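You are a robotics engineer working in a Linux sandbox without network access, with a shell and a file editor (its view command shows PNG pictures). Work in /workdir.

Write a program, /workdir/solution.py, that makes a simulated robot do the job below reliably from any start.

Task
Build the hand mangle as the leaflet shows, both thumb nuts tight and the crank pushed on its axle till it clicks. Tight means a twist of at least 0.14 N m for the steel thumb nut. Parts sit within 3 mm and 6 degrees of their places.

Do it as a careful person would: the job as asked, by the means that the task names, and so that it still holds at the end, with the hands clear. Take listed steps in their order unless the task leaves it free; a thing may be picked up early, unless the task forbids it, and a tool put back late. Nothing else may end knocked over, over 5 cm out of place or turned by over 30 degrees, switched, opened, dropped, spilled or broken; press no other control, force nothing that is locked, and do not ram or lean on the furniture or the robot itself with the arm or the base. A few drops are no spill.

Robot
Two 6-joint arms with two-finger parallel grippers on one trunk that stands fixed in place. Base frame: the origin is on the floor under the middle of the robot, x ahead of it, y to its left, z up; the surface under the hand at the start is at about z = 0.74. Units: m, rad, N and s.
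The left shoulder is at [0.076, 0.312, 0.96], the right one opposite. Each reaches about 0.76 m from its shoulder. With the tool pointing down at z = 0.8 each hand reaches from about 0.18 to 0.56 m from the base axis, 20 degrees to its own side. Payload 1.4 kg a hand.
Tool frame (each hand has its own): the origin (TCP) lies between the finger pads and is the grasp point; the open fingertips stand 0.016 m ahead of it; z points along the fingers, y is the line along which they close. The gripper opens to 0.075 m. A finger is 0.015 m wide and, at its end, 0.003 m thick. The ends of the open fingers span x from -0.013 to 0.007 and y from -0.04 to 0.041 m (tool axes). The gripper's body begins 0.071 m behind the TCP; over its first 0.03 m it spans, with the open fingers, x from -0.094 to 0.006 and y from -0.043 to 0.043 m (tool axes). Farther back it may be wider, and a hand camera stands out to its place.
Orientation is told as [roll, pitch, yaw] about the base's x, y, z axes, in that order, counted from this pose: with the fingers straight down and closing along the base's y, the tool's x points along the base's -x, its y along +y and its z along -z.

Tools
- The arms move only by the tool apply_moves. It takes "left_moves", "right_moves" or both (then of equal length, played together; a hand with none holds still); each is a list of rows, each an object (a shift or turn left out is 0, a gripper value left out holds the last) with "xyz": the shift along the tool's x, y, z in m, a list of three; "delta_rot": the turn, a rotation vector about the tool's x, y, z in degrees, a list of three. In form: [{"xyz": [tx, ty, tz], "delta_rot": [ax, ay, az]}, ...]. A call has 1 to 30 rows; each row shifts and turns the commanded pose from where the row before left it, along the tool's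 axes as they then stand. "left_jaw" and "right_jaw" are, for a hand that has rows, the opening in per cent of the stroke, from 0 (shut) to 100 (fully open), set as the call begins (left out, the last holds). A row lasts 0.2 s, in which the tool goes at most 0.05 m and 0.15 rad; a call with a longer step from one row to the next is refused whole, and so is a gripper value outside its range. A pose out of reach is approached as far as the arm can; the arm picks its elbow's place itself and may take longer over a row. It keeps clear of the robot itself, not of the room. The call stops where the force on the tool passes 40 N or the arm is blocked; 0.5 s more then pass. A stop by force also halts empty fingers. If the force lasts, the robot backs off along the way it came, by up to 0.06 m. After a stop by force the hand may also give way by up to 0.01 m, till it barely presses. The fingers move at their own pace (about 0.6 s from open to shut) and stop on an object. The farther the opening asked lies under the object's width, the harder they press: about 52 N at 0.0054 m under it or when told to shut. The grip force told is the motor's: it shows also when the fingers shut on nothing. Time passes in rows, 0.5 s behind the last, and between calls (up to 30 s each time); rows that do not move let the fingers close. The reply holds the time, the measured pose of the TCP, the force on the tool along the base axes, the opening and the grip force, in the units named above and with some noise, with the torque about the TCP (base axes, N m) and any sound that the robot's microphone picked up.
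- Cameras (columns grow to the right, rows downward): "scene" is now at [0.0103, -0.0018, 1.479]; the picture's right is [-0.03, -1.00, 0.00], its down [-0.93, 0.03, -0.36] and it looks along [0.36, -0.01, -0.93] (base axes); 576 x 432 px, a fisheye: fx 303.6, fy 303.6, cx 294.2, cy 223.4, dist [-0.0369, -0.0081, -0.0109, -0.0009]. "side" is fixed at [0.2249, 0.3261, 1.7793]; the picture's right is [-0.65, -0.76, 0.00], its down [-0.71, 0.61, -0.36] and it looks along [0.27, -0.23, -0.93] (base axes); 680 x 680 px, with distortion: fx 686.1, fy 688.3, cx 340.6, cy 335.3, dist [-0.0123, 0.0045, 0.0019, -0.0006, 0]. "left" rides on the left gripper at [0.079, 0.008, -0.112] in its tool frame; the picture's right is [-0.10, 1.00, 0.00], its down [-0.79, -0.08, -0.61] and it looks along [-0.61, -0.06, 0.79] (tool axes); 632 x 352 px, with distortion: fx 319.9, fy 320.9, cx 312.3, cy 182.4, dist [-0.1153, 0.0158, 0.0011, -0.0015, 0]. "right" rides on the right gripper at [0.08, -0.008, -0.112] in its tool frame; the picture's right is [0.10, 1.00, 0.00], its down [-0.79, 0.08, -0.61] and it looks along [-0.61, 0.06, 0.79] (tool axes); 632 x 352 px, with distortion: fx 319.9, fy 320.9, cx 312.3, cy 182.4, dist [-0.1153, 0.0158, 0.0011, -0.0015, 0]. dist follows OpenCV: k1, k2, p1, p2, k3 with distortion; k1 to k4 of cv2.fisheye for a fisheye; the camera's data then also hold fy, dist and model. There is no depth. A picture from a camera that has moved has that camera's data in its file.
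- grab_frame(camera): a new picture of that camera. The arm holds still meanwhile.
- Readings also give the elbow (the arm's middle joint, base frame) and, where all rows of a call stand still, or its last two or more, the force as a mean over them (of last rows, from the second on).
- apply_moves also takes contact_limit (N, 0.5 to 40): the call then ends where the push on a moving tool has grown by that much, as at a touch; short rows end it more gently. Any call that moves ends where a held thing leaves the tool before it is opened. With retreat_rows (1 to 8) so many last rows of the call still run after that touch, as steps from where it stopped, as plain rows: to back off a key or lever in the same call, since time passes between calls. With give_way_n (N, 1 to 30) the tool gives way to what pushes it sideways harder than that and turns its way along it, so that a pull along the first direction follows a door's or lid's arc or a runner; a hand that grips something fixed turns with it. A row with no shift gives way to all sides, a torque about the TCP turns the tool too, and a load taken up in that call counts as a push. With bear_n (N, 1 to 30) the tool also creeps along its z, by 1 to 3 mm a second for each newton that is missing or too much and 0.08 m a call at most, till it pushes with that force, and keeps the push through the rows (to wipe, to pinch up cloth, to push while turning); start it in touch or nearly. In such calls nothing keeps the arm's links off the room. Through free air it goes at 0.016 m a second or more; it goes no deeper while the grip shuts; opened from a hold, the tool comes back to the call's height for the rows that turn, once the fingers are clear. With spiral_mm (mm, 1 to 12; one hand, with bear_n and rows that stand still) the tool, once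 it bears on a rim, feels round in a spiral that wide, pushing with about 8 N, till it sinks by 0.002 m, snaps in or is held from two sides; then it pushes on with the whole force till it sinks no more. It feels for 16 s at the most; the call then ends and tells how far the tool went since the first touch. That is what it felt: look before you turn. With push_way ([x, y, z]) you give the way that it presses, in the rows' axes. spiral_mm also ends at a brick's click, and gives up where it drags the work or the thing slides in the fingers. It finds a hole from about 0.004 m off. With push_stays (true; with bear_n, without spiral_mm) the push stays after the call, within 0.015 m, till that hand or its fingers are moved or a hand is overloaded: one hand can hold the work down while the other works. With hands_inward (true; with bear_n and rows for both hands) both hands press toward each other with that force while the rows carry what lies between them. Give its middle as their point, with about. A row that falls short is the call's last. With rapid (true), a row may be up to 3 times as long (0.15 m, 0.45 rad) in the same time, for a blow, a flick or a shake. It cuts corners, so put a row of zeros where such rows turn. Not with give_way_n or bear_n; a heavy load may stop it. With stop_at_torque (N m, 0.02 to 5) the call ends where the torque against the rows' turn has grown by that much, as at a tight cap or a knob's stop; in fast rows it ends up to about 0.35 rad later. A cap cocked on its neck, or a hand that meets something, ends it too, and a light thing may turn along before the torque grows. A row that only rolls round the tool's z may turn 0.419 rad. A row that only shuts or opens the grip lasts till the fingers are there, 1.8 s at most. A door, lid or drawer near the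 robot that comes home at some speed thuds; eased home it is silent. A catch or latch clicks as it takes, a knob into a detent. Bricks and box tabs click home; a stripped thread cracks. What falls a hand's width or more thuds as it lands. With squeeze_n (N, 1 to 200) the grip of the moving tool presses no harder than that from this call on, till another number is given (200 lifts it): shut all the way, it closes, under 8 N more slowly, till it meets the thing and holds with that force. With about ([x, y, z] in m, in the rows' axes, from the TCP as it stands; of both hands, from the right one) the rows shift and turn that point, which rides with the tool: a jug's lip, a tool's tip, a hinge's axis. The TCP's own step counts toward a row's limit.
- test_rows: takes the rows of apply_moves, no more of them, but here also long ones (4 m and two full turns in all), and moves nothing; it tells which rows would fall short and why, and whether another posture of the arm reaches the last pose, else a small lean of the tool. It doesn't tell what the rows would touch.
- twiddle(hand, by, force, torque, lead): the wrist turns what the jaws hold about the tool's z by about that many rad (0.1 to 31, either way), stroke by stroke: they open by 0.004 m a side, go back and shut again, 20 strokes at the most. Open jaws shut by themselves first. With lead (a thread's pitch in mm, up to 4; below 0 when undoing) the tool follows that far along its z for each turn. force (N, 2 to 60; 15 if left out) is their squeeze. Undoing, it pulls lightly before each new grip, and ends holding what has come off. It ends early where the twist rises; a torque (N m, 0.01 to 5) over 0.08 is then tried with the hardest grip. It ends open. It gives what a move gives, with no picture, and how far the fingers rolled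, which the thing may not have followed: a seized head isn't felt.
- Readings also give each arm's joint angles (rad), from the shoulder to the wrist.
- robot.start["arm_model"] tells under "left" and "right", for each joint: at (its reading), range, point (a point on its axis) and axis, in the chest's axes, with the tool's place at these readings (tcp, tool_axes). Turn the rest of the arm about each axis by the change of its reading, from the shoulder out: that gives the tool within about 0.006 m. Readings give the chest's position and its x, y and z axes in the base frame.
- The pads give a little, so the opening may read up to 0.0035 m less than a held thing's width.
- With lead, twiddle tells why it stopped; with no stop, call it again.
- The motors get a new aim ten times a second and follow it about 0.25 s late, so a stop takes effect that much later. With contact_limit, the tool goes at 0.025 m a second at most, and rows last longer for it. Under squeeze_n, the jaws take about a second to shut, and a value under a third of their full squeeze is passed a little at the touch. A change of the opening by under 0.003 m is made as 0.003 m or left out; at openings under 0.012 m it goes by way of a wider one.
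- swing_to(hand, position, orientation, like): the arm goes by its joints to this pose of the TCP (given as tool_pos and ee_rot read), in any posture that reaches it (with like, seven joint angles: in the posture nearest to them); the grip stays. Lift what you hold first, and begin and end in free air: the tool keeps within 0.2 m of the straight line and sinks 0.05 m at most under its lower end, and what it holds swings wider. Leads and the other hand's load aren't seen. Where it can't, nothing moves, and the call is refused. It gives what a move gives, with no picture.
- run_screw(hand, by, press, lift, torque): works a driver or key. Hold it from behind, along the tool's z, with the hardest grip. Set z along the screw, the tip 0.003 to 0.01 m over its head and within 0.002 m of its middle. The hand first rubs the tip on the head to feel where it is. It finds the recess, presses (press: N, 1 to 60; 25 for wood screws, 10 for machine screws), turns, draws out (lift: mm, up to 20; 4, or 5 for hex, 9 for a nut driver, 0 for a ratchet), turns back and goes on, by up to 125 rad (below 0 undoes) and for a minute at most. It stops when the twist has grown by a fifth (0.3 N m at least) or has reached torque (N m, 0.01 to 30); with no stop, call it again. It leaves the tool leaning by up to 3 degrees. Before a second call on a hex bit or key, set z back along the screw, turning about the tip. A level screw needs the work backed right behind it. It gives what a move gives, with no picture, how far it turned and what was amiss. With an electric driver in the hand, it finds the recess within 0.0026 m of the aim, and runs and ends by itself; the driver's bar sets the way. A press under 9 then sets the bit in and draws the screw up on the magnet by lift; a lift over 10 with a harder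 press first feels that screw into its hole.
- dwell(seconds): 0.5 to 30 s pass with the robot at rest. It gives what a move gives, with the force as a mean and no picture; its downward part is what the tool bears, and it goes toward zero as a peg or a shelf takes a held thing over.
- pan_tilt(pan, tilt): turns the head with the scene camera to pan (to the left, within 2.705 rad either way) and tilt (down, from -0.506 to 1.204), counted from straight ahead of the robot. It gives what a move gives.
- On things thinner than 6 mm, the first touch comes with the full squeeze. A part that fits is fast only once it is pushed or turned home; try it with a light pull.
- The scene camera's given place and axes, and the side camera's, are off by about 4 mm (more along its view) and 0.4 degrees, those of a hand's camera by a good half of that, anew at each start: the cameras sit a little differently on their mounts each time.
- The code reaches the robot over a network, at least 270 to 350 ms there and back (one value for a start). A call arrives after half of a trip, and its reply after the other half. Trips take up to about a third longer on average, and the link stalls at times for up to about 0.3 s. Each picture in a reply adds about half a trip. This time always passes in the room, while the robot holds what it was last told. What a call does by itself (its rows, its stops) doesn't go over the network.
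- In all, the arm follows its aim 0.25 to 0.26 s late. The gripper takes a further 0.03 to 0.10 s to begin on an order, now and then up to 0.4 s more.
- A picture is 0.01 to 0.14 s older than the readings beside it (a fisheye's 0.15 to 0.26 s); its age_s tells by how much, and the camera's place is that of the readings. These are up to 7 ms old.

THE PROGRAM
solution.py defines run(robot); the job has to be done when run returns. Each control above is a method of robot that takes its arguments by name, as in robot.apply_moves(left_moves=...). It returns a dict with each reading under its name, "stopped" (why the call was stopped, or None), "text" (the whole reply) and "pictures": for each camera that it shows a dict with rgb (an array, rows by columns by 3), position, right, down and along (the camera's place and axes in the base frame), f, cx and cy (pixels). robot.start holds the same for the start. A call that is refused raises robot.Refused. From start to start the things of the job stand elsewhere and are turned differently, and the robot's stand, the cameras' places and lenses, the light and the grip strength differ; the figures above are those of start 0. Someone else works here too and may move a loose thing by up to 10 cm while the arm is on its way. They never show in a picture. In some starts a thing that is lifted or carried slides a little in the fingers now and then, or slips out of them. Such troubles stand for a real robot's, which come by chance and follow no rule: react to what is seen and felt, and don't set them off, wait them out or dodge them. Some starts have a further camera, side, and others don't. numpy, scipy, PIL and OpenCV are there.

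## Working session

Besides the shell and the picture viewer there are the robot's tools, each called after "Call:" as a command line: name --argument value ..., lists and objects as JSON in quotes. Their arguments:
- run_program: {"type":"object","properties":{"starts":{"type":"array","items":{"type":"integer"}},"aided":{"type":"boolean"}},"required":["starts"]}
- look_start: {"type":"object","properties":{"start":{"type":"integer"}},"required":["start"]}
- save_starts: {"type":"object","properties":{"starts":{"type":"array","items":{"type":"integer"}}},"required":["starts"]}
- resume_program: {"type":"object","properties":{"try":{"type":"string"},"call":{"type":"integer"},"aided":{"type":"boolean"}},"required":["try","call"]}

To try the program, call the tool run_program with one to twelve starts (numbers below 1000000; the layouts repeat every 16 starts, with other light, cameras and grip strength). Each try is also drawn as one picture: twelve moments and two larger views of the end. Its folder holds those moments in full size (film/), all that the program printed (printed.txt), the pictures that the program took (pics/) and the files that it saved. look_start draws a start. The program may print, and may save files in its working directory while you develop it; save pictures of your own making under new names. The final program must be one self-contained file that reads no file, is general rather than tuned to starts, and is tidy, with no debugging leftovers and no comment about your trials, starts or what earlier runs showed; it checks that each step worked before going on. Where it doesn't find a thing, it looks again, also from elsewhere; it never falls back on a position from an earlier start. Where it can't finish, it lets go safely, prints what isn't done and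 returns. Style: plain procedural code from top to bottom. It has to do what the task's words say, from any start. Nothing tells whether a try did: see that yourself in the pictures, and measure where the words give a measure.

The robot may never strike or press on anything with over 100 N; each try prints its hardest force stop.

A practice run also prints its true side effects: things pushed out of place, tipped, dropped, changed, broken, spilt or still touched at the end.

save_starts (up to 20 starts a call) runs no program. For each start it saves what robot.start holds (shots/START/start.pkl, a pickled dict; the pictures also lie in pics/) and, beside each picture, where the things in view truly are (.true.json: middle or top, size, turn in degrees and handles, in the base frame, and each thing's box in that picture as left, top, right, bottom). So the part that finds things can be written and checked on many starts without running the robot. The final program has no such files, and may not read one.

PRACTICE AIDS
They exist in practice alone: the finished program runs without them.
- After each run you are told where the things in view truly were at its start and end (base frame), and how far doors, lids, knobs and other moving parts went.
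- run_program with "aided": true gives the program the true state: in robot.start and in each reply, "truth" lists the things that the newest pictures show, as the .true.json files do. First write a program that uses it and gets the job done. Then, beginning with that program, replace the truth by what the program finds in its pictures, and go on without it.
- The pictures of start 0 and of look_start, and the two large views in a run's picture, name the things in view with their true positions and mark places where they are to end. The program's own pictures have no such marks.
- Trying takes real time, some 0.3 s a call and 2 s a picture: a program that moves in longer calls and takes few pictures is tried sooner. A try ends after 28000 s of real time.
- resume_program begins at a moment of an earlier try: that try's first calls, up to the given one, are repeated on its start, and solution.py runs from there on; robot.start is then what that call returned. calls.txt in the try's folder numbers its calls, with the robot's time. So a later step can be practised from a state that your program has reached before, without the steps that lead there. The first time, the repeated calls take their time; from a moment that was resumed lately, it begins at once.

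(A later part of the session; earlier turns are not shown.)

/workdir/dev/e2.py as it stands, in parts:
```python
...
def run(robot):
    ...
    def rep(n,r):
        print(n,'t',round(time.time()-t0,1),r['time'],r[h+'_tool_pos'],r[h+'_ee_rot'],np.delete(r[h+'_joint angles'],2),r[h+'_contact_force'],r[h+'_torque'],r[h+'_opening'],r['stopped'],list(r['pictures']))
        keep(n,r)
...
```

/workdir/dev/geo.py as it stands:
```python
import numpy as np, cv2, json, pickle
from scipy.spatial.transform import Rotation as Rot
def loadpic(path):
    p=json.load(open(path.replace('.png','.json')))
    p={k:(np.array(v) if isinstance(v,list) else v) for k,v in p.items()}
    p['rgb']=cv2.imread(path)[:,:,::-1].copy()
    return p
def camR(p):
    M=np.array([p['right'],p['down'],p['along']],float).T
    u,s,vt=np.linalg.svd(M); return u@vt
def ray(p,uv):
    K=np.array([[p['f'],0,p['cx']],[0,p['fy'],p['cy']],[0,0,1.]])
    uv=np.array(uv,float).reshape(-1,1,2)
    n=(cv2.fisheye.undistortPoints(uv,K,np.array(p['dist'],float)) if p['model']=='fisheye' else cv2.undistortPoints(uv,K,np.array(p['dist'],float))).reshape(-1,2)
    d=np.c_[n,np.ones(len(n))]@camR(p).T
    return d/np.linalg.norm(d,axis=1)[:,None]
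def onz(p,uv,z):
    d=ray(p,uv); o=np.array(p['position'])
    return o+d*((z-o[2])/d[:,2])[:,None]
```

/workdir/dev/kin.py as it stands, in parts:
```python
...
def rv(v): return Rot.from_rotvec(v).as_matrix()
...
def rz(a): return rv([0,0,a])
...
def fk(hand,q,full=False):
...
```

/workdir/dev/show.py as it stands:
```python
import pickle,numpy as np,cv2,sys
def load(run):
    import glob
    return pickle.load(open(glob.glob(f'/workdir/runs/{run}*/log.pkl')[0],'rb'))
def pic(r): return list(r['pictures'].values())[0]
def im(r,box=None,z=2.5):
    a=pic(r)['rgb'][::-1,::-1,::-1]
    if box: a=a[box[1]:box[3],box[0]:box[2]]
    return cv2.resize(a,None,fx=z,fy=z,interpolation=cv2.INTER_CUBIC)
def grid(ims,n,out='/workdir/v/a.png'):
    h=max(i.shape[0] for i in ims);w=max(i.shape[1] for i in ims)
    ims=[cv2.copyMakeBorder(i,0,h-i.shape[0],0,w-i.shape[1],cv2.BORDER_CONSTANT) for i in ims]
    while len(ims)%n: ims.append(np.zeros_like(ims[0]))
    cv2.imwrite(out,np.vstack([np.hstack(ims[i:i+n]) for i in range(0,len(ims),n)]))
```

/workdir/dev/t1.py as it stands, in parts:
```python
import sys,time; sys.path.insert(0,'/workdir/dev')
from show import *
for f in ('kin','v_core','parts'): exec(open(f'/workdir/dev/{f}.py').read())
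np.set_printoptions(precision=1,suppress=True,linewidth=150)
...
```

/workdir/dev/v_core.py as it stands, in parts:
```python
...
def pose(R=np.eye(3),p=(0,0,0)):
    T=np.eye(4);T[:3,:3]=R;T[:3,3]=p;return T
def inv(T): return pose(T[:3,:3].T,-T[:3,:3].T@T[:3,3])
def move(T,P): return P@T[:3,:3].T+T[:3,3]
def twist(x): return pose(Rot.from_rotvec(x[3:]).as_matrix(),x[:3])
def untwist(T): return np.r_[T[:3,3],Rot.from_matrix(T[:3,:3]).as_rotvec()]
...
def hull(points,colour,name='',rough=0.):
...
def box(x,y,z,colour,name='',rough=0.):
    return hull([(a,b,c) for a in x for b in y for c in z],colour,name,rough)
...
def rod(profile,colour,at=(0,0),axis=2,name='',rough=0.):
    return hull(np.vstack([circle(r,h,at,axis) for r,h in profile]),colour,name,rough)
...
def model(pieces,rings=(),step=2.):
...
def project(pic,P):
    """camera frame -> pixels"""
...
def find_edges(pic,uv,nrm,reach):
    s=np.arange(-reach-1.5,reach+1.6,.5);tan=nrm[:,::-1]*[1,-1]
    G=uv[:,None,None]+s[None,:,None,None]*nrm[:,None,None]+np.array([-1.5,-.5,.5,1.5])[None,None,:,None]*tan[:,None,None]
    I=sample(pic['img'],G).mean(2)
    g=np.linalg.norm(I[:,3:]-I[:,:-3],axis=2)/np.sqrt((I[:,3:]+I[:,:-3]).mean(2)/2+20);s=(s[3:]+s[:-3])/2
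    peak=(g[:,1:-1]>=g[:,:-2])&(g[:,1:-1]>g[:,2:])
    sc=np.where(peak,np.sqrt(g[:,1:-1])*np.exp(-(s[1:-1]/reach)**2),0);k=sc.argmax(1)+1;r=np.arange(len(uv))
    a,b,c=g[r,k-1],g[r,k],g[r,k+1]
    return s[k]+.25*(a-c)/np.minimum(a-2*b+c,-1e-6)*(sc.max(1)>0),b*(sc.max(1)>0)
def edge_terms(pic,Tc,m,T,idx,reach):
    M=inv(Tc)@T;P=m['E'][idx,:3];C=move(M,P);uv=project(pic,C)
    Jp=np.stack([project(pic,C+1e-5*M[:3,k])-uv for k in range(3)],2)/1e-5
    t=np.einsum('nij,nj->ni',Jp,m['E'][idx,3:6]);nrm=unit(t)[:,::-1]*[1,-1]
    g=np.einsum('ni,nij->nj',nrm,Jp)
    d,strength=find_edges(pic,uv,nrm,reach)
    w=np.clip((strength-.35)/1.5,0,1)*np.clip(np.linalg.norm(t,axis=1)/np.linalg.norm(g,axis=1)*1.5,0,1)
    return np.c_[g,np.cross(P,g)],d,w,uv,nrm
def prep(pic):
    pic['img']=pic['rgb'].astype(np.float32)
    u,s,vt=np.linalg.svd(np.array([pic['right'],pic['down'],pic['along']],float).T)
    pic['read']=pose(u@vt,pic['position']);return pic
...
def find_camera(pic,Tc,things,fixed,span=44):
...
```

View /workdir/v/a.png

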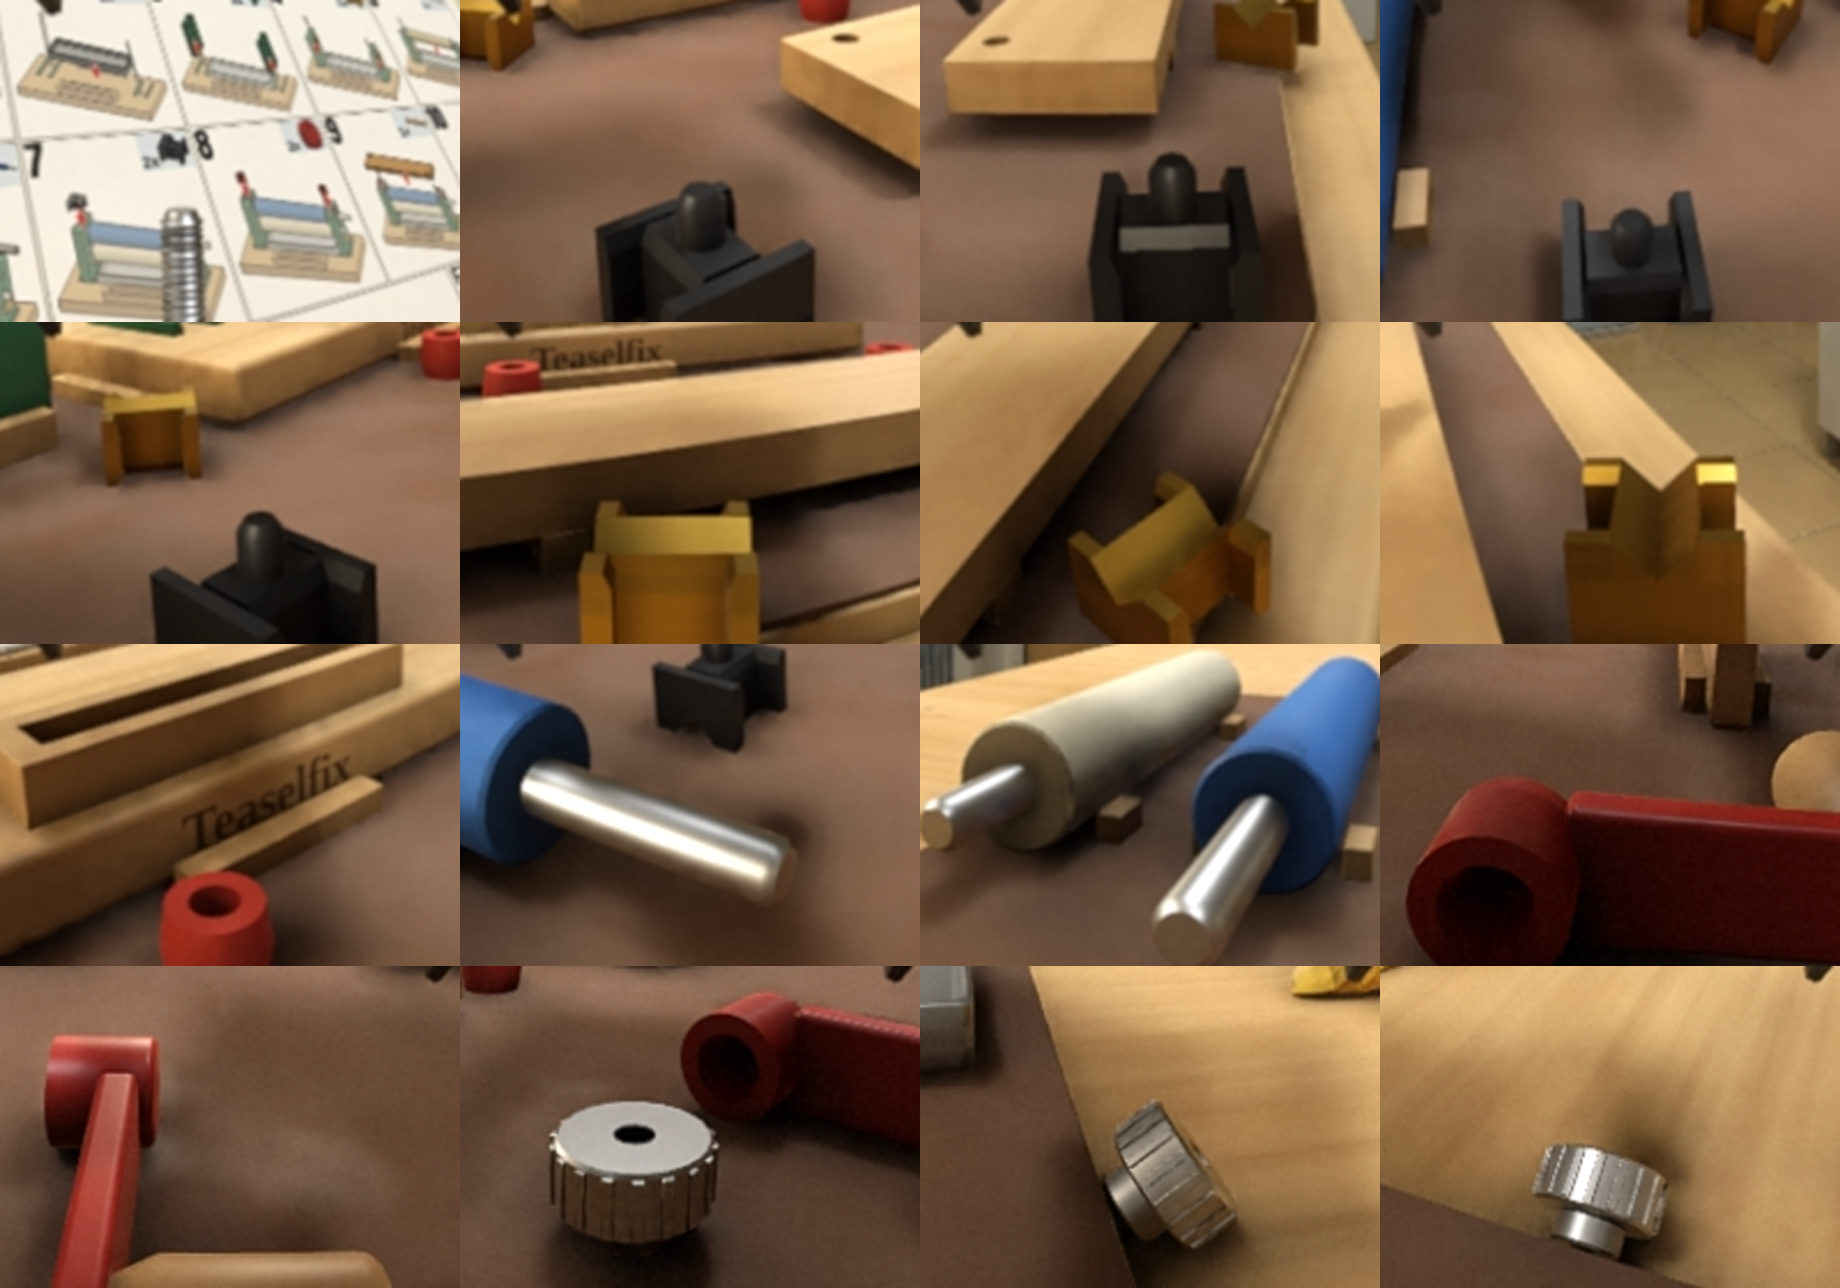

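```bash
cd /workdir
python3 -c "
import sys; sys.path.insert(0,'dev')
from show import *
D=dict(load('004'))
a=[im(D[n],None,1.3) for n in ('hand0','hand1','hand2','l_jaw60','l_jaw30','l_jaw0') if n in D]
grid(a,2)
"
```

```text
(no output)
```

View /workdir/v/a.png

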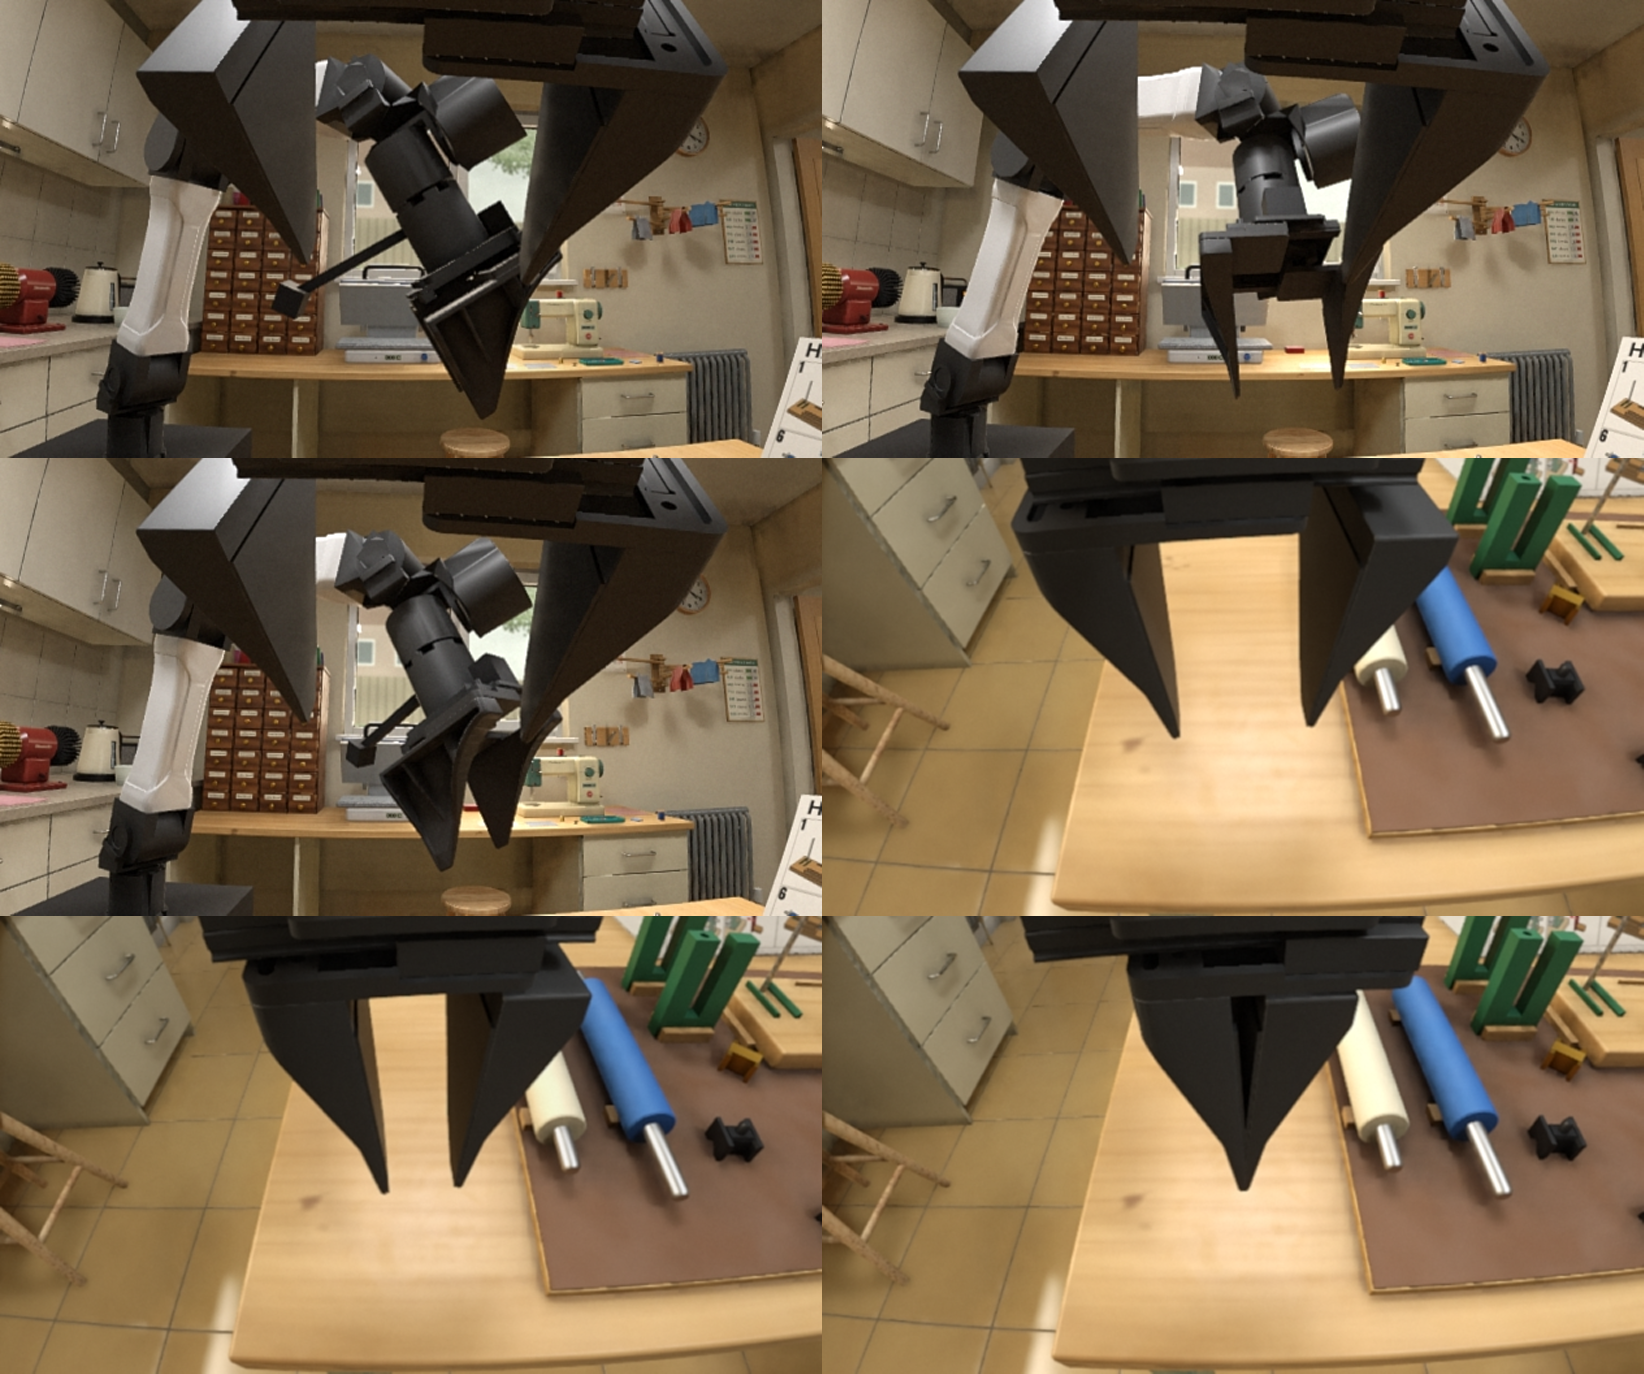

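```bash
cd /workdir; cat > dev/t2.py <<'E'
import sys,time; sys.path.insert(0,'/workdir/dev')
from show import *
for f in ('kin','v_core','parts'): exec(open(f'/workdir/dev/{f}.py').read())
np.set_printoptions(precision=2,suppress=True,linewidth=150)
D=dict(load('004'))
def tool(r,h): return pose(fk(h,np.delete(r[h+'_joint angles'],2))[1],r[h+'_tool_pos'])
for h in ('left','right'):
    X=[untwist(inv(tool(r,h))@prep(r['pictures'][h])['read']) for n,r in D.items() if n[0]==h[0] and n[1]=='_']
    print(h,np.mean(X,0)*1000,np.std(X,0)*1000)
# rectify side view onto the near finger plane of the left tool
r=D['hand0'];p=prep(r['pictures']['right']);T=inv(p['read'])@tool(r,'left')
def rect(p,T,f,us,vs,z=5):
    U,V=np.meshgrid(np.arange(*us,1/z),np.arange(*vs,1/z));uv=project(p,move(T,f(U,V)*MM)).astype(np.float32)
    a=cv2.remap(p['rgb'][:,:,::-1].copy(),uv,None,cv2.INTER_CUBIC);a=(255*(a/255.)**.55).astype(np.uint8)
    for u in range(us[0],us[1],20):
        cv2.line(a,((u-us[0])*z,0),((u-us[0])*z,9999),(0,255,255),1);cv2.putText(a,str(u),((u-us[0])*z+2,12),0,.45,(0,0,255),1)
    for v in range(vs[0],vs[1],20):
        cv2.line(a,(0,(v-vs[0])*z),(9999,(v-vs[0])*z),(0,255,255),1);cv2.putText(a,str(v),(2,(v-vs[0])*z+12),0,.45,(0,0,255),1)
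    return a
a=rect(p,T,lambda U,V:np.stack([U,0*U-40,V],-1),(-120,60),(-120,60),4)
b=rect(p,T,lambda U,V:np.stack([U,0*U,V],-1),(-180,140),(-300,60),2)
g=lambda n:(255*(im(D[n],(170,0,470,240),2.6)/255.)**.5).astype(np.uint8)
grid([a,b,g('l_jaw0'),g('l_jaw60')],2)
E
python3 dev/t2.py
```

```text
left [  78.71    7.88 -111.35 -496.27 -547.98 1600.47] [0.36 0.62 0.4  1.19 1.04 0.74]
right [  78.68   -7.8  -112.04 -532.73 -483.98 1414.67] [0.31 0.62 0.3  1.17 1.4  0.79]
```

View /workdir/v/a.png

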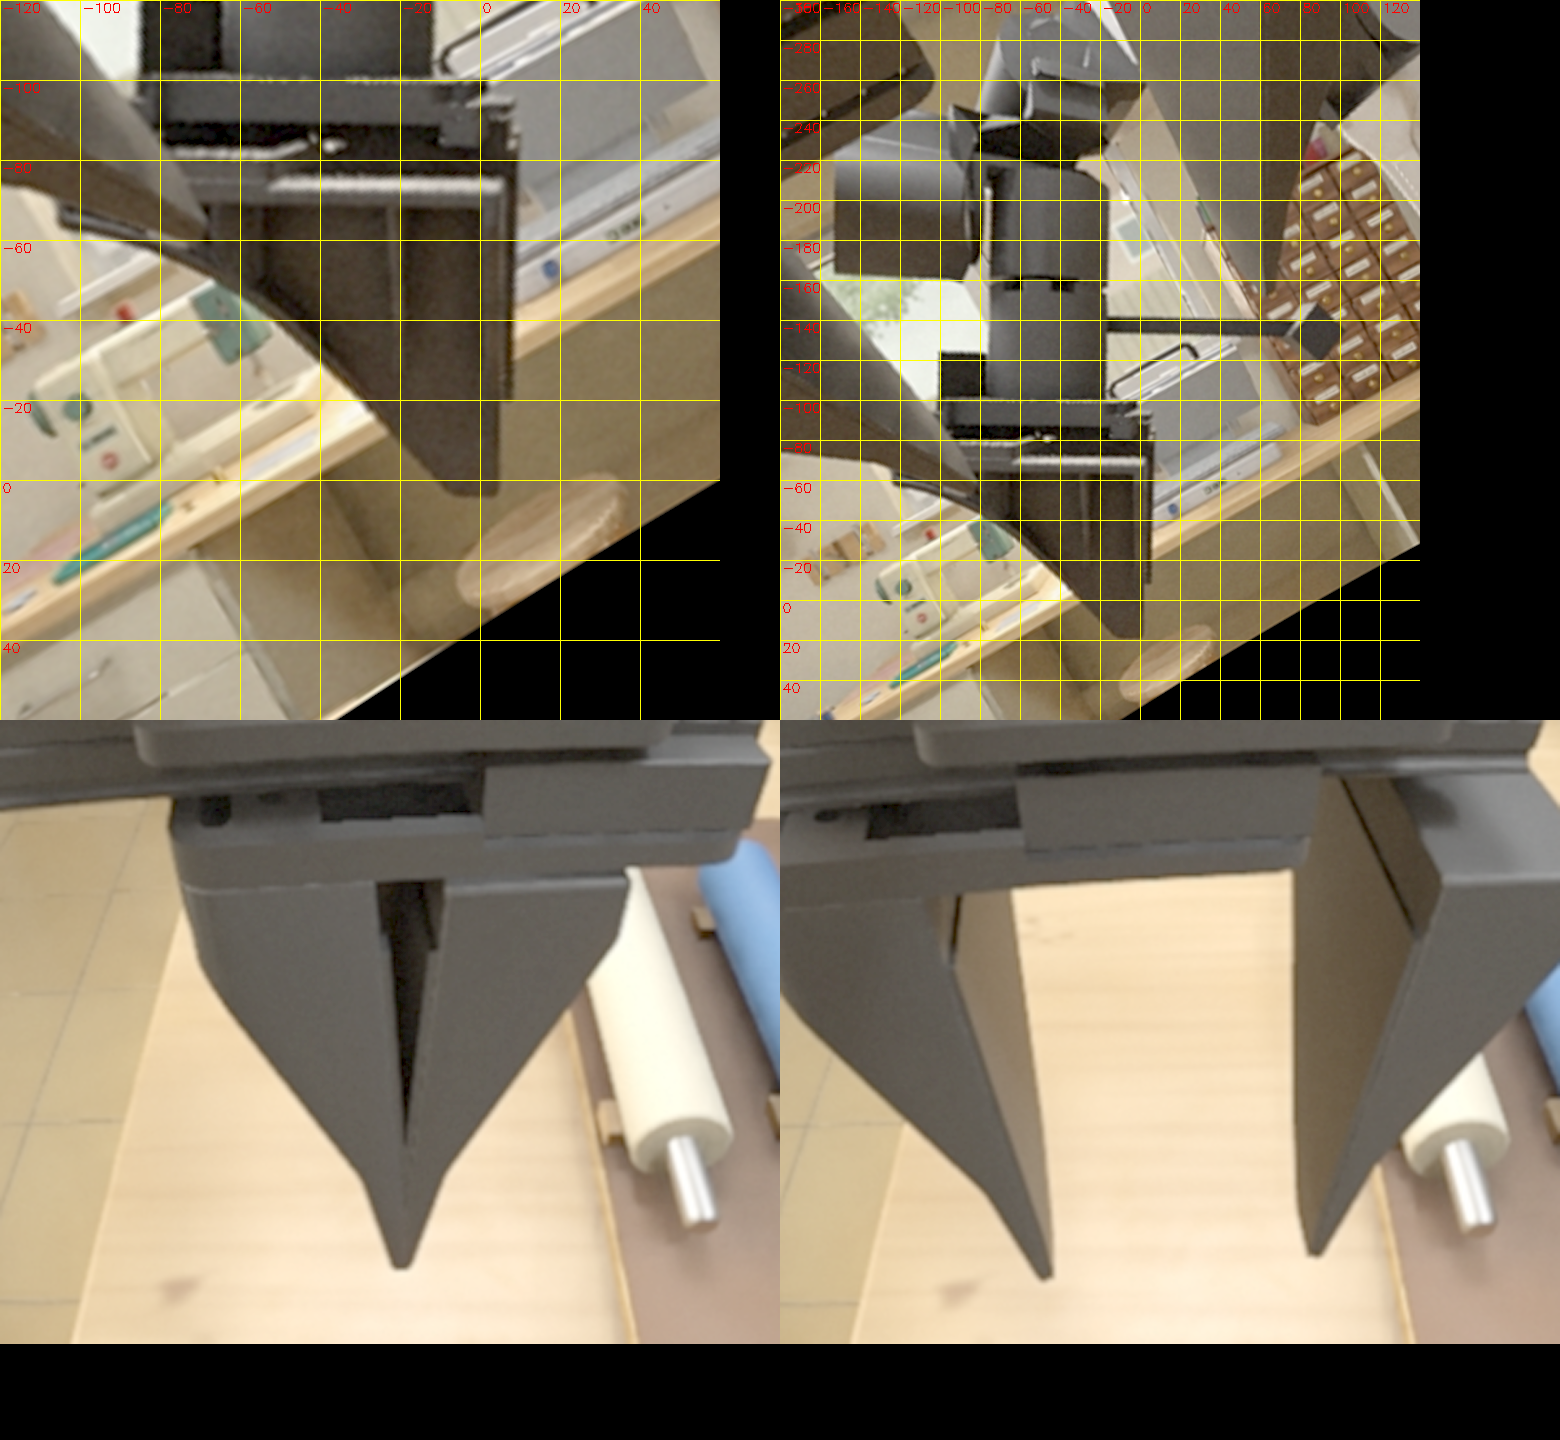

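```bash
cd /workdir; cat > dev/t2.py <<'E'
import sys,time; sys.path.insert(0,'/workdir/dev')
from show import *
from geo import ray
for f in ('kin','v_core','parts'): exec(open(f'/workdir/dev/{f}.py').read())
np.set_printoptions(precision=1,suppress=True,linewidth=150)
D=dict(load('004'))
X=pose(rv(np.array([-496.27,-547.98,1600.47])/1e3),np.array([78.71,7.88,-111.35])/1e3)
def r(n,u):
    p=prep(D[n]['pictures']['left']);u=(np.array(u)+.5)/2.6-.5+[170,0];u=np.array([631,351])-u
    return X[:3,:3]@p['read'][:3,:3].T@ray(p,[u])[0]
o=D['l_jaw60']['left_opening']/2
print(D['l_jaw0']['left_opening'],o)
def tri(a,b,s):
    d0,d1=r('l_jaw0',a),r('l_jaw60',b);o0=X[:3,3];o1=o0-[0,s*o,0]
    t=np.linalg.lstsq(np.c_[d0,-d1],o1-o0,rcond=None)[0];return (o0+t[0]*d0)*1e3,(o1+t[1]*d1)*1e3
for n,a,b,s in (('tipA',(397,548),(266,558),1),('tipB',(407,548),(535,535),-1),('knA',(361,455),(207,473),1),('knB',(445,452),(595,443),-1),('rootB',(443,160),(662,163),-1),('stepB',(437,228),(638,215),-1),('stepA',(388,228),(172,240),1),('plateA',(738,135),(525,140),1),('blockA',(483,112),(245,130),1)):
    print(n,*tri(a,b,s))
for n,a in (('Aout1',(203,245)),('Aout2',(175,150)),('Aout3',(172,100)),('Bout1',(618,218)),('Bout2',(630,155)),('rail',(400,45)),('railL',(0,85)),('vgap',(405,425))):
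    d=r('l_jaw0',a);t=(0.0065-X[0,3])/d[0];print(n,(X[:3,3]+t*d)*1e3)
for n,a,s in (('Bback',(513,150),-1),('Bback',(515,400),-1),('Bback',(520,490),-1),('Aback',(232,170),1),('Aback',(268,450),1),('Aback',(273,545),1)):
    d=r('l_jaw60',a);t=(s*(o+.001)-X[1,3])/d[1];print(n,(X[:3,3]+t*d)*1e3)
E
python3 dev/t2.py
```

```text
0.0 0.0225
tipA [ 6.6 -0.9 12.9] [ 6.5 -0.9 12.8]
tipB [ 6.6 -2.6 13.1] [ 6.3 -2.6 13. ]
knA [  6.4   4.6 -14.3] [  7.1   4.6 -13.7]
knB [  7.   -7.6 -14.2] [  7.3  -7.6 -14. ]
rootB [  8.6  -4.4 -64.3] [  9.2  -4.4 -63.3]
stepB [  7.   -4.5 -54.8] [  6.8  -4.5 -55. ]
stepA [  8.7   1.  -56.5] [  8.6   1.  -56.8]
plateA [  7.2 -35.3 -65.1] [  7.2 -35.3 -65.2]
blockA [  8.1  -8.1 -69.1] [  8.3  -8.1 -68.7]
Aout1 [  6.5  20.8 -54.2]
Aout2 [  6.5  21.6 -66. ]
Aout3 [  6.5  20.9 -71.3]
Bout1 [  6.5 -24.9 -54.5]
Bout2 [  6.5 -24.5 -62.6]
rail [  6.5  -0.3 -75.3]
railL [  6.5  36.1 -74.2]
vgap [  6.5  -1.7 -20.6]
Bback [-35.8 -23.5 -35.8]
Bback [-12.9 -23.5  -0.9]
Bback [ -1.3 -23.5   9.9]
Aback [-53.5  23.5 -23.2]
Aback [-34.5  23.5  36.1]
Aback [-14.5  23.5  43.6]
```

```bash
cd /workdir; python3 - <<'E'
s=open('dev/v_core.py').read()
a=s.index("    g=np.linalg.norm(I[:,3:]");b=s.index("def edge_terms")
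s=s[:a]+'''    g=np.linalg.norm(I[:,3:]-I[:,:-3],axis=2);mean=(I[:,3:]+I[:,:-3]).mean(2)/2+20;s=(s[3:]+s[:-3])/2
    peak=(g[:,1:-1]>=g[:,:-2])&(g[:,1:-1]>g[:,2:])
    sc=np.where(peak,np.sqrt(g/np.sqrt(mean))[:,1:-1]*np.exp(-(s[1:-1]/reach)**2),0);k=sc.argmax(1)+1;r=np.arange(len(uv))
    a,b,c=g[r,k-1],g[r,k],g[r,k+1]
    global POL;L=I.mean(2);POL=(L[r,(k+5).clip(0,L.shape[1]-1)]-L[r,(k-2).clip(0)])/(L[r,(k+5).clip(0,L.shape[1]-1)]+L[r,(k-2).clip(0)]+1)
    return s[k]+.25*(a-c)/np.minimum(a-2*b+c,-1e-6)*(sc.max(1)>0),b/np.sqrt(mean[r,k])*(sc.max(1)>0)
'''+s[b:]
open('dev/v_core.py','w').write(s)
E
cat > dev/pparts.py <<'E'
# parametrised models for fitting
from types import SimpleNamespace as NS
def slab(x,y,z,b,colour,name='',rough=0.):
    return hull([(x[i]+(1-2*i)*b*(k!=0),y[j]+(1-2*j)*b*(k!=1),z[l]+(1-2*l)*b*(k!=2)) for i in (0,1) for j in (0,1) for l in (0,1) for k in range(3)],colour,name,rough)
def g_board(p):
    P=[box((p.x0,p.x1),(p.y0,p.y1),(-11,0),'board')]
    for x in (-25,50):
        for s in (1,-1): P.append(box((x+s*p.fj0,x+s*p.fj1),(205-p.fjl,205+p.fjl),(0,p.fjh),'wood'))
    for y in (287,351):
        for s in (1,-1):
            for e in (1,-1): P.append(box((-70+e*p.rj0,-70+e*p.rj1),(y+s*p.rjy0,y+s*p.rjy1),(0,p.rjh),'wood'))
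    for s in (1,-1):
        P.append(box((p.bjx+s*p.bj0,p.bjx+s*p.bj1),(p.bjy-p.bjl,p.bjy+p.bjl),(0,p.bjh),'wood'))
        P.append(box((p.bjx-p.bkl,p.bjx+p.bkl),(p.bjy+s*p.bk0,p.bjy+s*p.bk1),(0,p.bjh),'wood'))
        P.append(box((-5-p.ajl,-5+p.ajl),(-245+s*p.aj0,-245+s*p.aj1),(0,p.ajh),'wood'))
    return P,[]
def g_base(p):
    P=[box((p.x0,p.x1),(-p.hy,p.hy),(0,p.h),'wood',rough=3)];h=p.h
    for y in (-p.sy-p.ro,-p.sy+p.ro,p.sy-p.ro,p.sy+p.ro): P.append(hull([(x,y+a,h+z) for x in(-p.rl,p.rl) for a,z in((-p.rw,0),(p.rw,0),(-p.rw,p.rh),(p.rw,p.rh),(0,p.rt))],'green'))
    for s in (1,-1): P.append(box((s*p.p0,s*p.p1),(-p.pl,p.pl),(h,h+p.ph),'wood'))
    for s in (1,-1):
        P.append(box((p.kx+s*p.ki,p.kx+s*p.ko),(-p.kl,p.kl),(h,h+p.kh),'wood'))
        P.append(box((p.kx-p.ki,p.kx+p.ki),(s*p.km,s*p.kl),(h,h+p.kh),'wood'))
        P.append(rod([(p.sr,h),(p.sr,p.st-1),(p.sr-1,p.st)],'steel',(p.sx*s,p.sy*s)))
    return P,[]
def g_frame(p):
    return [box((-p.w,-p.s),(-p.t,p.t),(0,p.h),'green'),box((p.s,p.w),(-p.t,p.t),(0,p.h),'green'),box((-p.s,p.s),(-p.t,p.t),(0,p.f),'green')],[(p.r,p.h,(p.hx,0),2,1),(p.r,0,(p.hx,0),2,-1)]
def g_roller(p,c):
    return [rod([(p.r,-p.l),(p.r,p.l)],c,axis=1),rod([(p.a,p.l),(p.a,p.e1-1.5),(p.a-1.5,p.e1)],'steel',axis=1),rod([(p.a,-p.l),(p.a,-p.e0+1.5),(p.a-1.5,-p.e0)],'steel',axis=1)],[]
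def g_bar(p): return [box((-p.w,p.w),(-p.l,p.l),(0,p.h),'wood')],[(p.r,p.h,(p.hx*s,p.hy*s),2,1) for s in(1,-1)]
def g_lower(p):
    P=[]
    for s in (1,-1):
        P.append(hull([(s*x,y,z) for y in (-p.yo,p.yo) for x,z in ((0,0),(p.c-p.ct,0),(p.c,p.ch),(p.c,p.h),(p.v,p.h),(0,p.vz))],'brass'))
        for e in (1,-1): P.append(hull([(s*x,e*y,z) for x in (p.c-p.ct,p.w) for y,z in ((p.yo,0),(p.yi+p.ft,0),(p.yi,p.fh),(p.yi,p.h-p.tc),(p.yi+p.td,p.h),(p.yo,p.h)) if x>p.c or z==0]+[(s*p.c,e*y,z) for y,z in ((p.yi,p.fh),(p.yo,p.fh),(p.yi,p.h-p.tc),(p.yi+p.td,p.h),(p.yo,p.h))],'brass'))
    return P,[]
def g_upper(p):
    P=[rod([(p.pr,p.ht),(p.pr,p.ph-p.pc),(p.pr-p.pd,p.ph)],'black')]
    for s in (1,-1):
        P.append(hull([(s*x,y,z) for y in (-p.yi,p.yi) for x,z in ((0,p.vz),(p.v,0),(p.c,0),(p.c,p.ht-p.cc),(p.c-p.cd,p.ht),(0,p.ht))],'black'))
        for e in (1,-1): P.append(hull([(s*x,e*y,z) for y in (p.yi,p.yo) for x,z in ((0,p.vz),(p.v,0),(p.w,0),(p.w,p.h-p.tc),(0,p.h-p.tc))]+[(s*x,e*y,p.h) for y in (p.yi+p.td,p.yo) for x in (0,p.w)]+[(s*x,e*p.yo,p.h-p.tc) for x in (0,p.w)],'black'))
    return P,[]
def g_buffer(p): return [rod([(p.r0,0),(p.r,p.z),(p.r,p.h-p.z),(p.r0,p.h)],'red')],[(p.b,p.h,(0,0),2,1),(p.b,0,(0,0),2,-1)]
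def g_nut(p): return [rod([(p.c,0),(p.c,p.z)],'steel'),rod([(p.r,p.z),(p.r,p.h)],'steel')],[(p.b,p.h,(0,0),2,1),(p.b,0,(0,0),2,-1)]
def g_pan(p):
    P=[box((-p.w+p.t,p.w-p.t),(-p.l+p.t,p.l-p.t),(0,p.b),'steel')]
    for s in (1,-1): P+=[box((s*(p.w-p.t),s*p.w),(-p.l,p.l),(0,p.h),'steel'),box((-p.w+p.t,p.w-p.t),(s*(p.l-p.t),s*p.l),(0,p.h),'steel')]
    return P,[]
def g_apron(p): return [box((-p.t,p.t),(-p.m,p.m),(0,p.z),'wood'),box((p.x0,p.x1),(-p.l,p.l),(p.z,p.h),'wood',rough=1)],[]
def g_crank(p): # bore along y, mouth at y=0, outward is -y, arm along -z
    return [rod([(p.r,0),(p.r,-p.l)],'red',axis=1),box((-p.w,p.w),(-p.a1,-p.a0),(-p.e,-p.s),'red',rough=1),rod([(p.hr,-p.a1),(p.hr,-p.he+2),(p.hr-2,-p.he)],'wood',(-p.hz,0),axis=1)],[(p.b,0,(0,0),1,1)]
def g_finger(p,s):
    a=[(x,s*y,p.z1) for x in (p.xb1,p.xf) for y in (0,p.t1)]
    return [hull([(x,s*y,p.z0) for x in (p.xb0,p.xf) for y in (0,p.t0)]+a,'hand'),hull(a+[(x,s*y,z) for x,z in ((p.xb2,p.z2),(p.xf,p.z2),(p.xb2,-62),(p.xf,-62)) for y in (p.i2,p.t2)],'hand')],[]
GEN=dict(board=g_board,base=g_base,frame=g_frame,cream=lambda p:g_roller(p,'cream'),blue=lambda p:g_roller(p,'blue'),bar=g_bar,lower=g_lower,upper=g_upper,buffer=g_buffer,nut=g_nut,pan=g_pan,apron=g_apron,crank=g_crank,fA=lambda p:g_finger(p,1),fB=lambda p:g_finger(p,-1))
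FING=dict(z0=16,z1=-12,z2=-53,xf=7,xb0=-4,xb1=-26,xb2=-75,t0=1.6,t1=6,t2=23,i2=2.7)
PAR=dict(board=dict(x0=-251,x1=97,y0=-379,y1=371,fj0=9,fj1=15,fjl=24,fjh=10,rj0=50,rj1=65,rjy0=14,rjy1=20,rjh=7,bjx=-15,bjy=4,bj0=61,bj1=67,bjl=30,bjh=6,bkl=30,bk0=131,bk1=137,ajl=35,aj0=6,aj1=12,ajh=10),
 base=dict(x0=-75,x1=45,hy=130,h=20,sy=98,sx=18,ro=11,rl=24,rw=2,rh=3,rt=5,p0=29.5,p1=32.5,pl=50,ph=3,kx=-56,ki=6.5,ko=11.5,kl=57,km=52,kh=12,sr=3,st=157),
 frame=dict(w=28,s=8,t=8,h=94,f=22,r=3.7,hx=18),cream=dict(r=17,l=85,a=6,e0=115,e1=115),blue=dict(r=17,l=85,a=6,e0=138,e1=115),
 bar=dict(w=27,l=112,h=14,r=4,hx=18,hy=98),lower=dict(yo=13,yi=9,c=7.5,ct=1.5,ch=4,h=19,v=7,vz=12,w=13,ft=1.5,fh=4,tc=2,td=1),
 upper=dict(pr=3.5,ht=19,ph=28,pc=2.5,pd=1.5,yi=9,yo=13,vz=5,v=6,c=7.5,cc=2,cd=1,w=13,h=19,tc=2,td=1.5),
 buffer=dict(r0=9,r=10,z=5,h=16,b=4.5),nut=dict(c=6,z=6,r=12.3,h=17,b=3),pan=dict(w=28,l=81,t=1.5,b=1.5,h=18),apron=dict(t=5,m=50,z=48,x0=-20,x1=20,l=75,h=56),
 crank=dict(r=12,l=24,w=10,a0=14,a1=22,e=72,s=9,hr=12,he=60,hz=60,b=7.5),fA=dict(FING),fB=dict(FING))
BODY=model([box((-94,8),(-48,48),(-101,-64),'hand')],step=50)
def build(k,par): return model(*GEN[k](NS(**par)),step=3 if k in('board','base','cream','blue','bar','pan','apron','fA','fB') else 1.5)
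def start0():
    K=pose(p=[.6,.06,.751]);a=rz(np.pi/2);Z=lambda x,y,d,z=.751:pose(rz(np.radians(d)),[x,y,z])
    cr=np.array([[0,-1,0],[0,0,1],[-1,0,0]],float)
    return dict(board=K,base=K@pose(p=[0,.004,0]),frame1=K@pose(a,[-.025,.205,0]),frame2=K@pose(a,[.05,.205,0]),cream=K@pose(a.T,[-.07,.351,.017]),blue=K@pose(a.T,[-.0695,.287,.017]),bar=K@pose(p=[-.195,0,.008]),
      lower1=Z(.524,.233,48),lower2=Z(.348,.11,-114),upper1=Z(.369,.231,-175),upper2=Z(.441,.283,85),buffer1=Z(.493,.109,0),buffer2=Z(.464,-.029,0),nut1=Z(.384,-.148,0),pan=Z(.595,-.265,90),apron=Z(.595,-.185,90),crank=pose(cr,[.428,-.14,.763]))
E
cat > dev/ba0.py <<'E'
import sys,time; sys.path.insert(0,'/workdir/dev')
from show import *
for f in ('kin','v_core','pparts'): exec(open(f'/workdir/dev/{f}.py').read())
np.set_printoptions(precision=1,suppress=True,linewidth=170)
D=[(n,r) for n,r in load('004')[1:] if n[1]=='_']
kind=lambda n:n.rstrip('12')
M={k:build(k,PAR[k]) for k in GEN};TP=start0()
XC={'left':twist(np.array([78.71,7.88,-111.35,-496.27,-547.98,1600.47])/1e3),'right':twist(np.array([78.68,-7.8,-112.04,-532.73,-483.98,1414.67])/1e3)}
def hand_things(r,h,Tc,M,XC):
    T=Tc@inv(XC[h]);o=r[h+'_opening']/2
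    return [(M['fA'],T@pose(p=[0,o,0])),(M['fB'],T@pose(p=[0,-o,0])),(BODY,T)]
if __name__=='__main__':
  C={}
  for n,r in D:
    h='left' if n[0]=='l' else 'right';p=prep(r['pictures'][h]);th=[(M[kind(k)],T) for k,T in TP.items()]
    T=p['read']
    for _ in range(2):
        T,H,q=find_camera(p,T,th,hand_things(r,h,T,M,XC),44 if _==0 else 9)
    C[n]=T;print(n,round(q,2),(T[:3,3]-p['read'][:3,3])*1e3,np.degrees(untwist(T@inv(p['read']))[3:]),end=' | ')
    p.pop('maps')
  pickle.dump((C,TP,PAR,XC),open('/workdir/dev/ba.pkl','wb'))
E
python3 dev/ba0.py
```

```text
l_b1 0.45 [-10.5  -5.2  -1.9] [ 0.2 -3.9  1. ] | l_b2 0.35 [-4.2 -1.8  0.2] [ 0.3 -3.4  0.5] | l_b3 0.45 [-9.1 -4.7 -1.9] [-0.2 -3.7  0.9] | l_b4 0.38 [-8.  -0.9 -3.6] [ 0.9 -3.6  0.9] | l_b5 0.42 [-8.9 -9.2 -6.3] [-0.4 -4.4  0.4] | l_b6 0.41 [-6.5 -7.4 -1. ] [-0.2 -3.5  0.9] | l_b7 0.44 [-11.6  -3.1  -3.9] [ 0.6 -4.1  0.6] | l_b8 0.41 [-7.1 -1.7  3.3] [ 1.  -3.5  0.8] | l_stud 0.26 [ 0.4 -1.4 -4.5] [5.8 1.1 0.1] | l_stud2 0.58 [16.6 -3.5 -4.9] [-1.2  0.5 -0.3] | l_ub1 0.46 [-7.1 -1.4  2.8] [ 0.4 -3.1  1.1] | l_ub2 0.44 [-3.6  0.6  4.9] [ 1.3 -2.4  0.4] | l_ub3 0.41 [-7.7 -0.6 -0.4] [ 0.9 -3.3  0.9] | l_ub4 0.45 [-6.1  0.3  4.4] [ 1.1 -2.4  1. ] | l_lb1 0.35 [-2.7 -1.9  1.2] [-1.1 -2.7  0.5] | l_lb2 0.49 [-6.8 -2.7  2.6] [-0.  -3.1  1. ] | l_lb3 0.5 [-3.4 -1.5  4.3] [ 0.6 -3.   0.3] | l_bu1 0.41 [-6.2 -5.2  1.4] [-0.  -3.   0.7] | l_ro1 0.44 [-5.1  1.9  5. ] [ 1.8 -2.4  0.6] | l_ro2 0.45 [-7.3 -0.8  4.2] [ 0.5 -3.1  1.2] | l_ro3 0.43 [-6.5  0.9  5.1] [ 1.8 -2.6  0.6] | l_home 0.46 [-8.4  1.6 -4. ] [ 1.9 -2.6  0.2] | l_jaw60 0.48 [-8.8  1.7 -4.6] [ 1.9 -2.7  0.2] | l_jaw30 0.48 [-8.5  1.6 -4.2] [ 1.8 -2.6  0.3] | l_jaw0 0.49 [-8.9  1.7 -4.3] [ 1.9 -2.7  0.3] | l_jaw100 0.47 [-8.5  1.8 -3.7] [ 1.9 -2.5  0.2]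 | r_b1 0.47 [ 7.9 -7.7  0.5] [-3.4  0.6  4.2] | r_b2 0.47 [12.3 -1.7  1. ] [-2.5 -0.   4.2] | r_b3 0.46 [  2.4 -11.7  -1. ] [-3.4  1.6  3.8] | r_b4 0.47 [ 6.4 -7.5 -2.4] [-2.2 -0.2  4. ] | r_b5 0.43 [ 7.7 -8.8  1.5] [-3.1  1.6  3.9] | r_b6 0.44 [ 5.4 -8.6 -0.4] [-4.1 -0.5  3. ] | r_b7 0.49 [ 4.1 -5.8  0.5] [-1.4  1.   4.6] | r_b8 0.4 [ 9.7 -1.1  1.2] [-1.6  0.5  4. ] | r_ap1 0.39 [ 0.5  1.5 -4.8] [-3.4  0.9  2.4] | r_ap2 0.55 [-7.1 -5.1 -1.1] [-2.2  3.6  3.4] | r_ap3 0.52 [ 7.2 -0.7 -1.7] [-1.5 -0.3  3.7] | r_cr1 0.41 [ 1.  -9.6 -0.1] [-4.3  2.2  3. ] | r_cr2 0.45 [-3.8 -7.  -1.7] [-2.   3.3  3.5] | r_cr3 0.5 [8.9 1.5 0.6] [-1.3 -0.9  3.8] | r_cr4 0.38 [ 4.1 -5.6 -0.5] [-1.7  1.1  3.1] | r_nu1 0.51 [ 5.6 -8.6 -1.2] [-3.8  0.   2.6] | r_nu2 0.5 [-0.7 -7.5 -1.5] [-2.1  2.8  3.9] | r_nu3 0.85 [-16.4   9.2   0.5] [-4.5  3.7  3.8] | r_bar 0.48 [  7.2 -10.3  -2.2] [-4.4 -0.3  3. ] | r_home 0.51 [ 13.7 -14.5  -8.8] [2.9 1.5 5.7] | r_jaw60 0.5 [ 14.4 -15.8  -8.8] [3.1 1.8 5.7] | r_jaw30 0.5 [ 13.4 -14.2  -7.7] [2.9 1.8 5.5] | r_jaw0 0.5 [ 14.8 -15.5  -9.3] [3.3 2.  5.6] | r_jaw100 0.5 [ 13.9 -14.   -8.7] [2.9 1.6 5.6] | 
```

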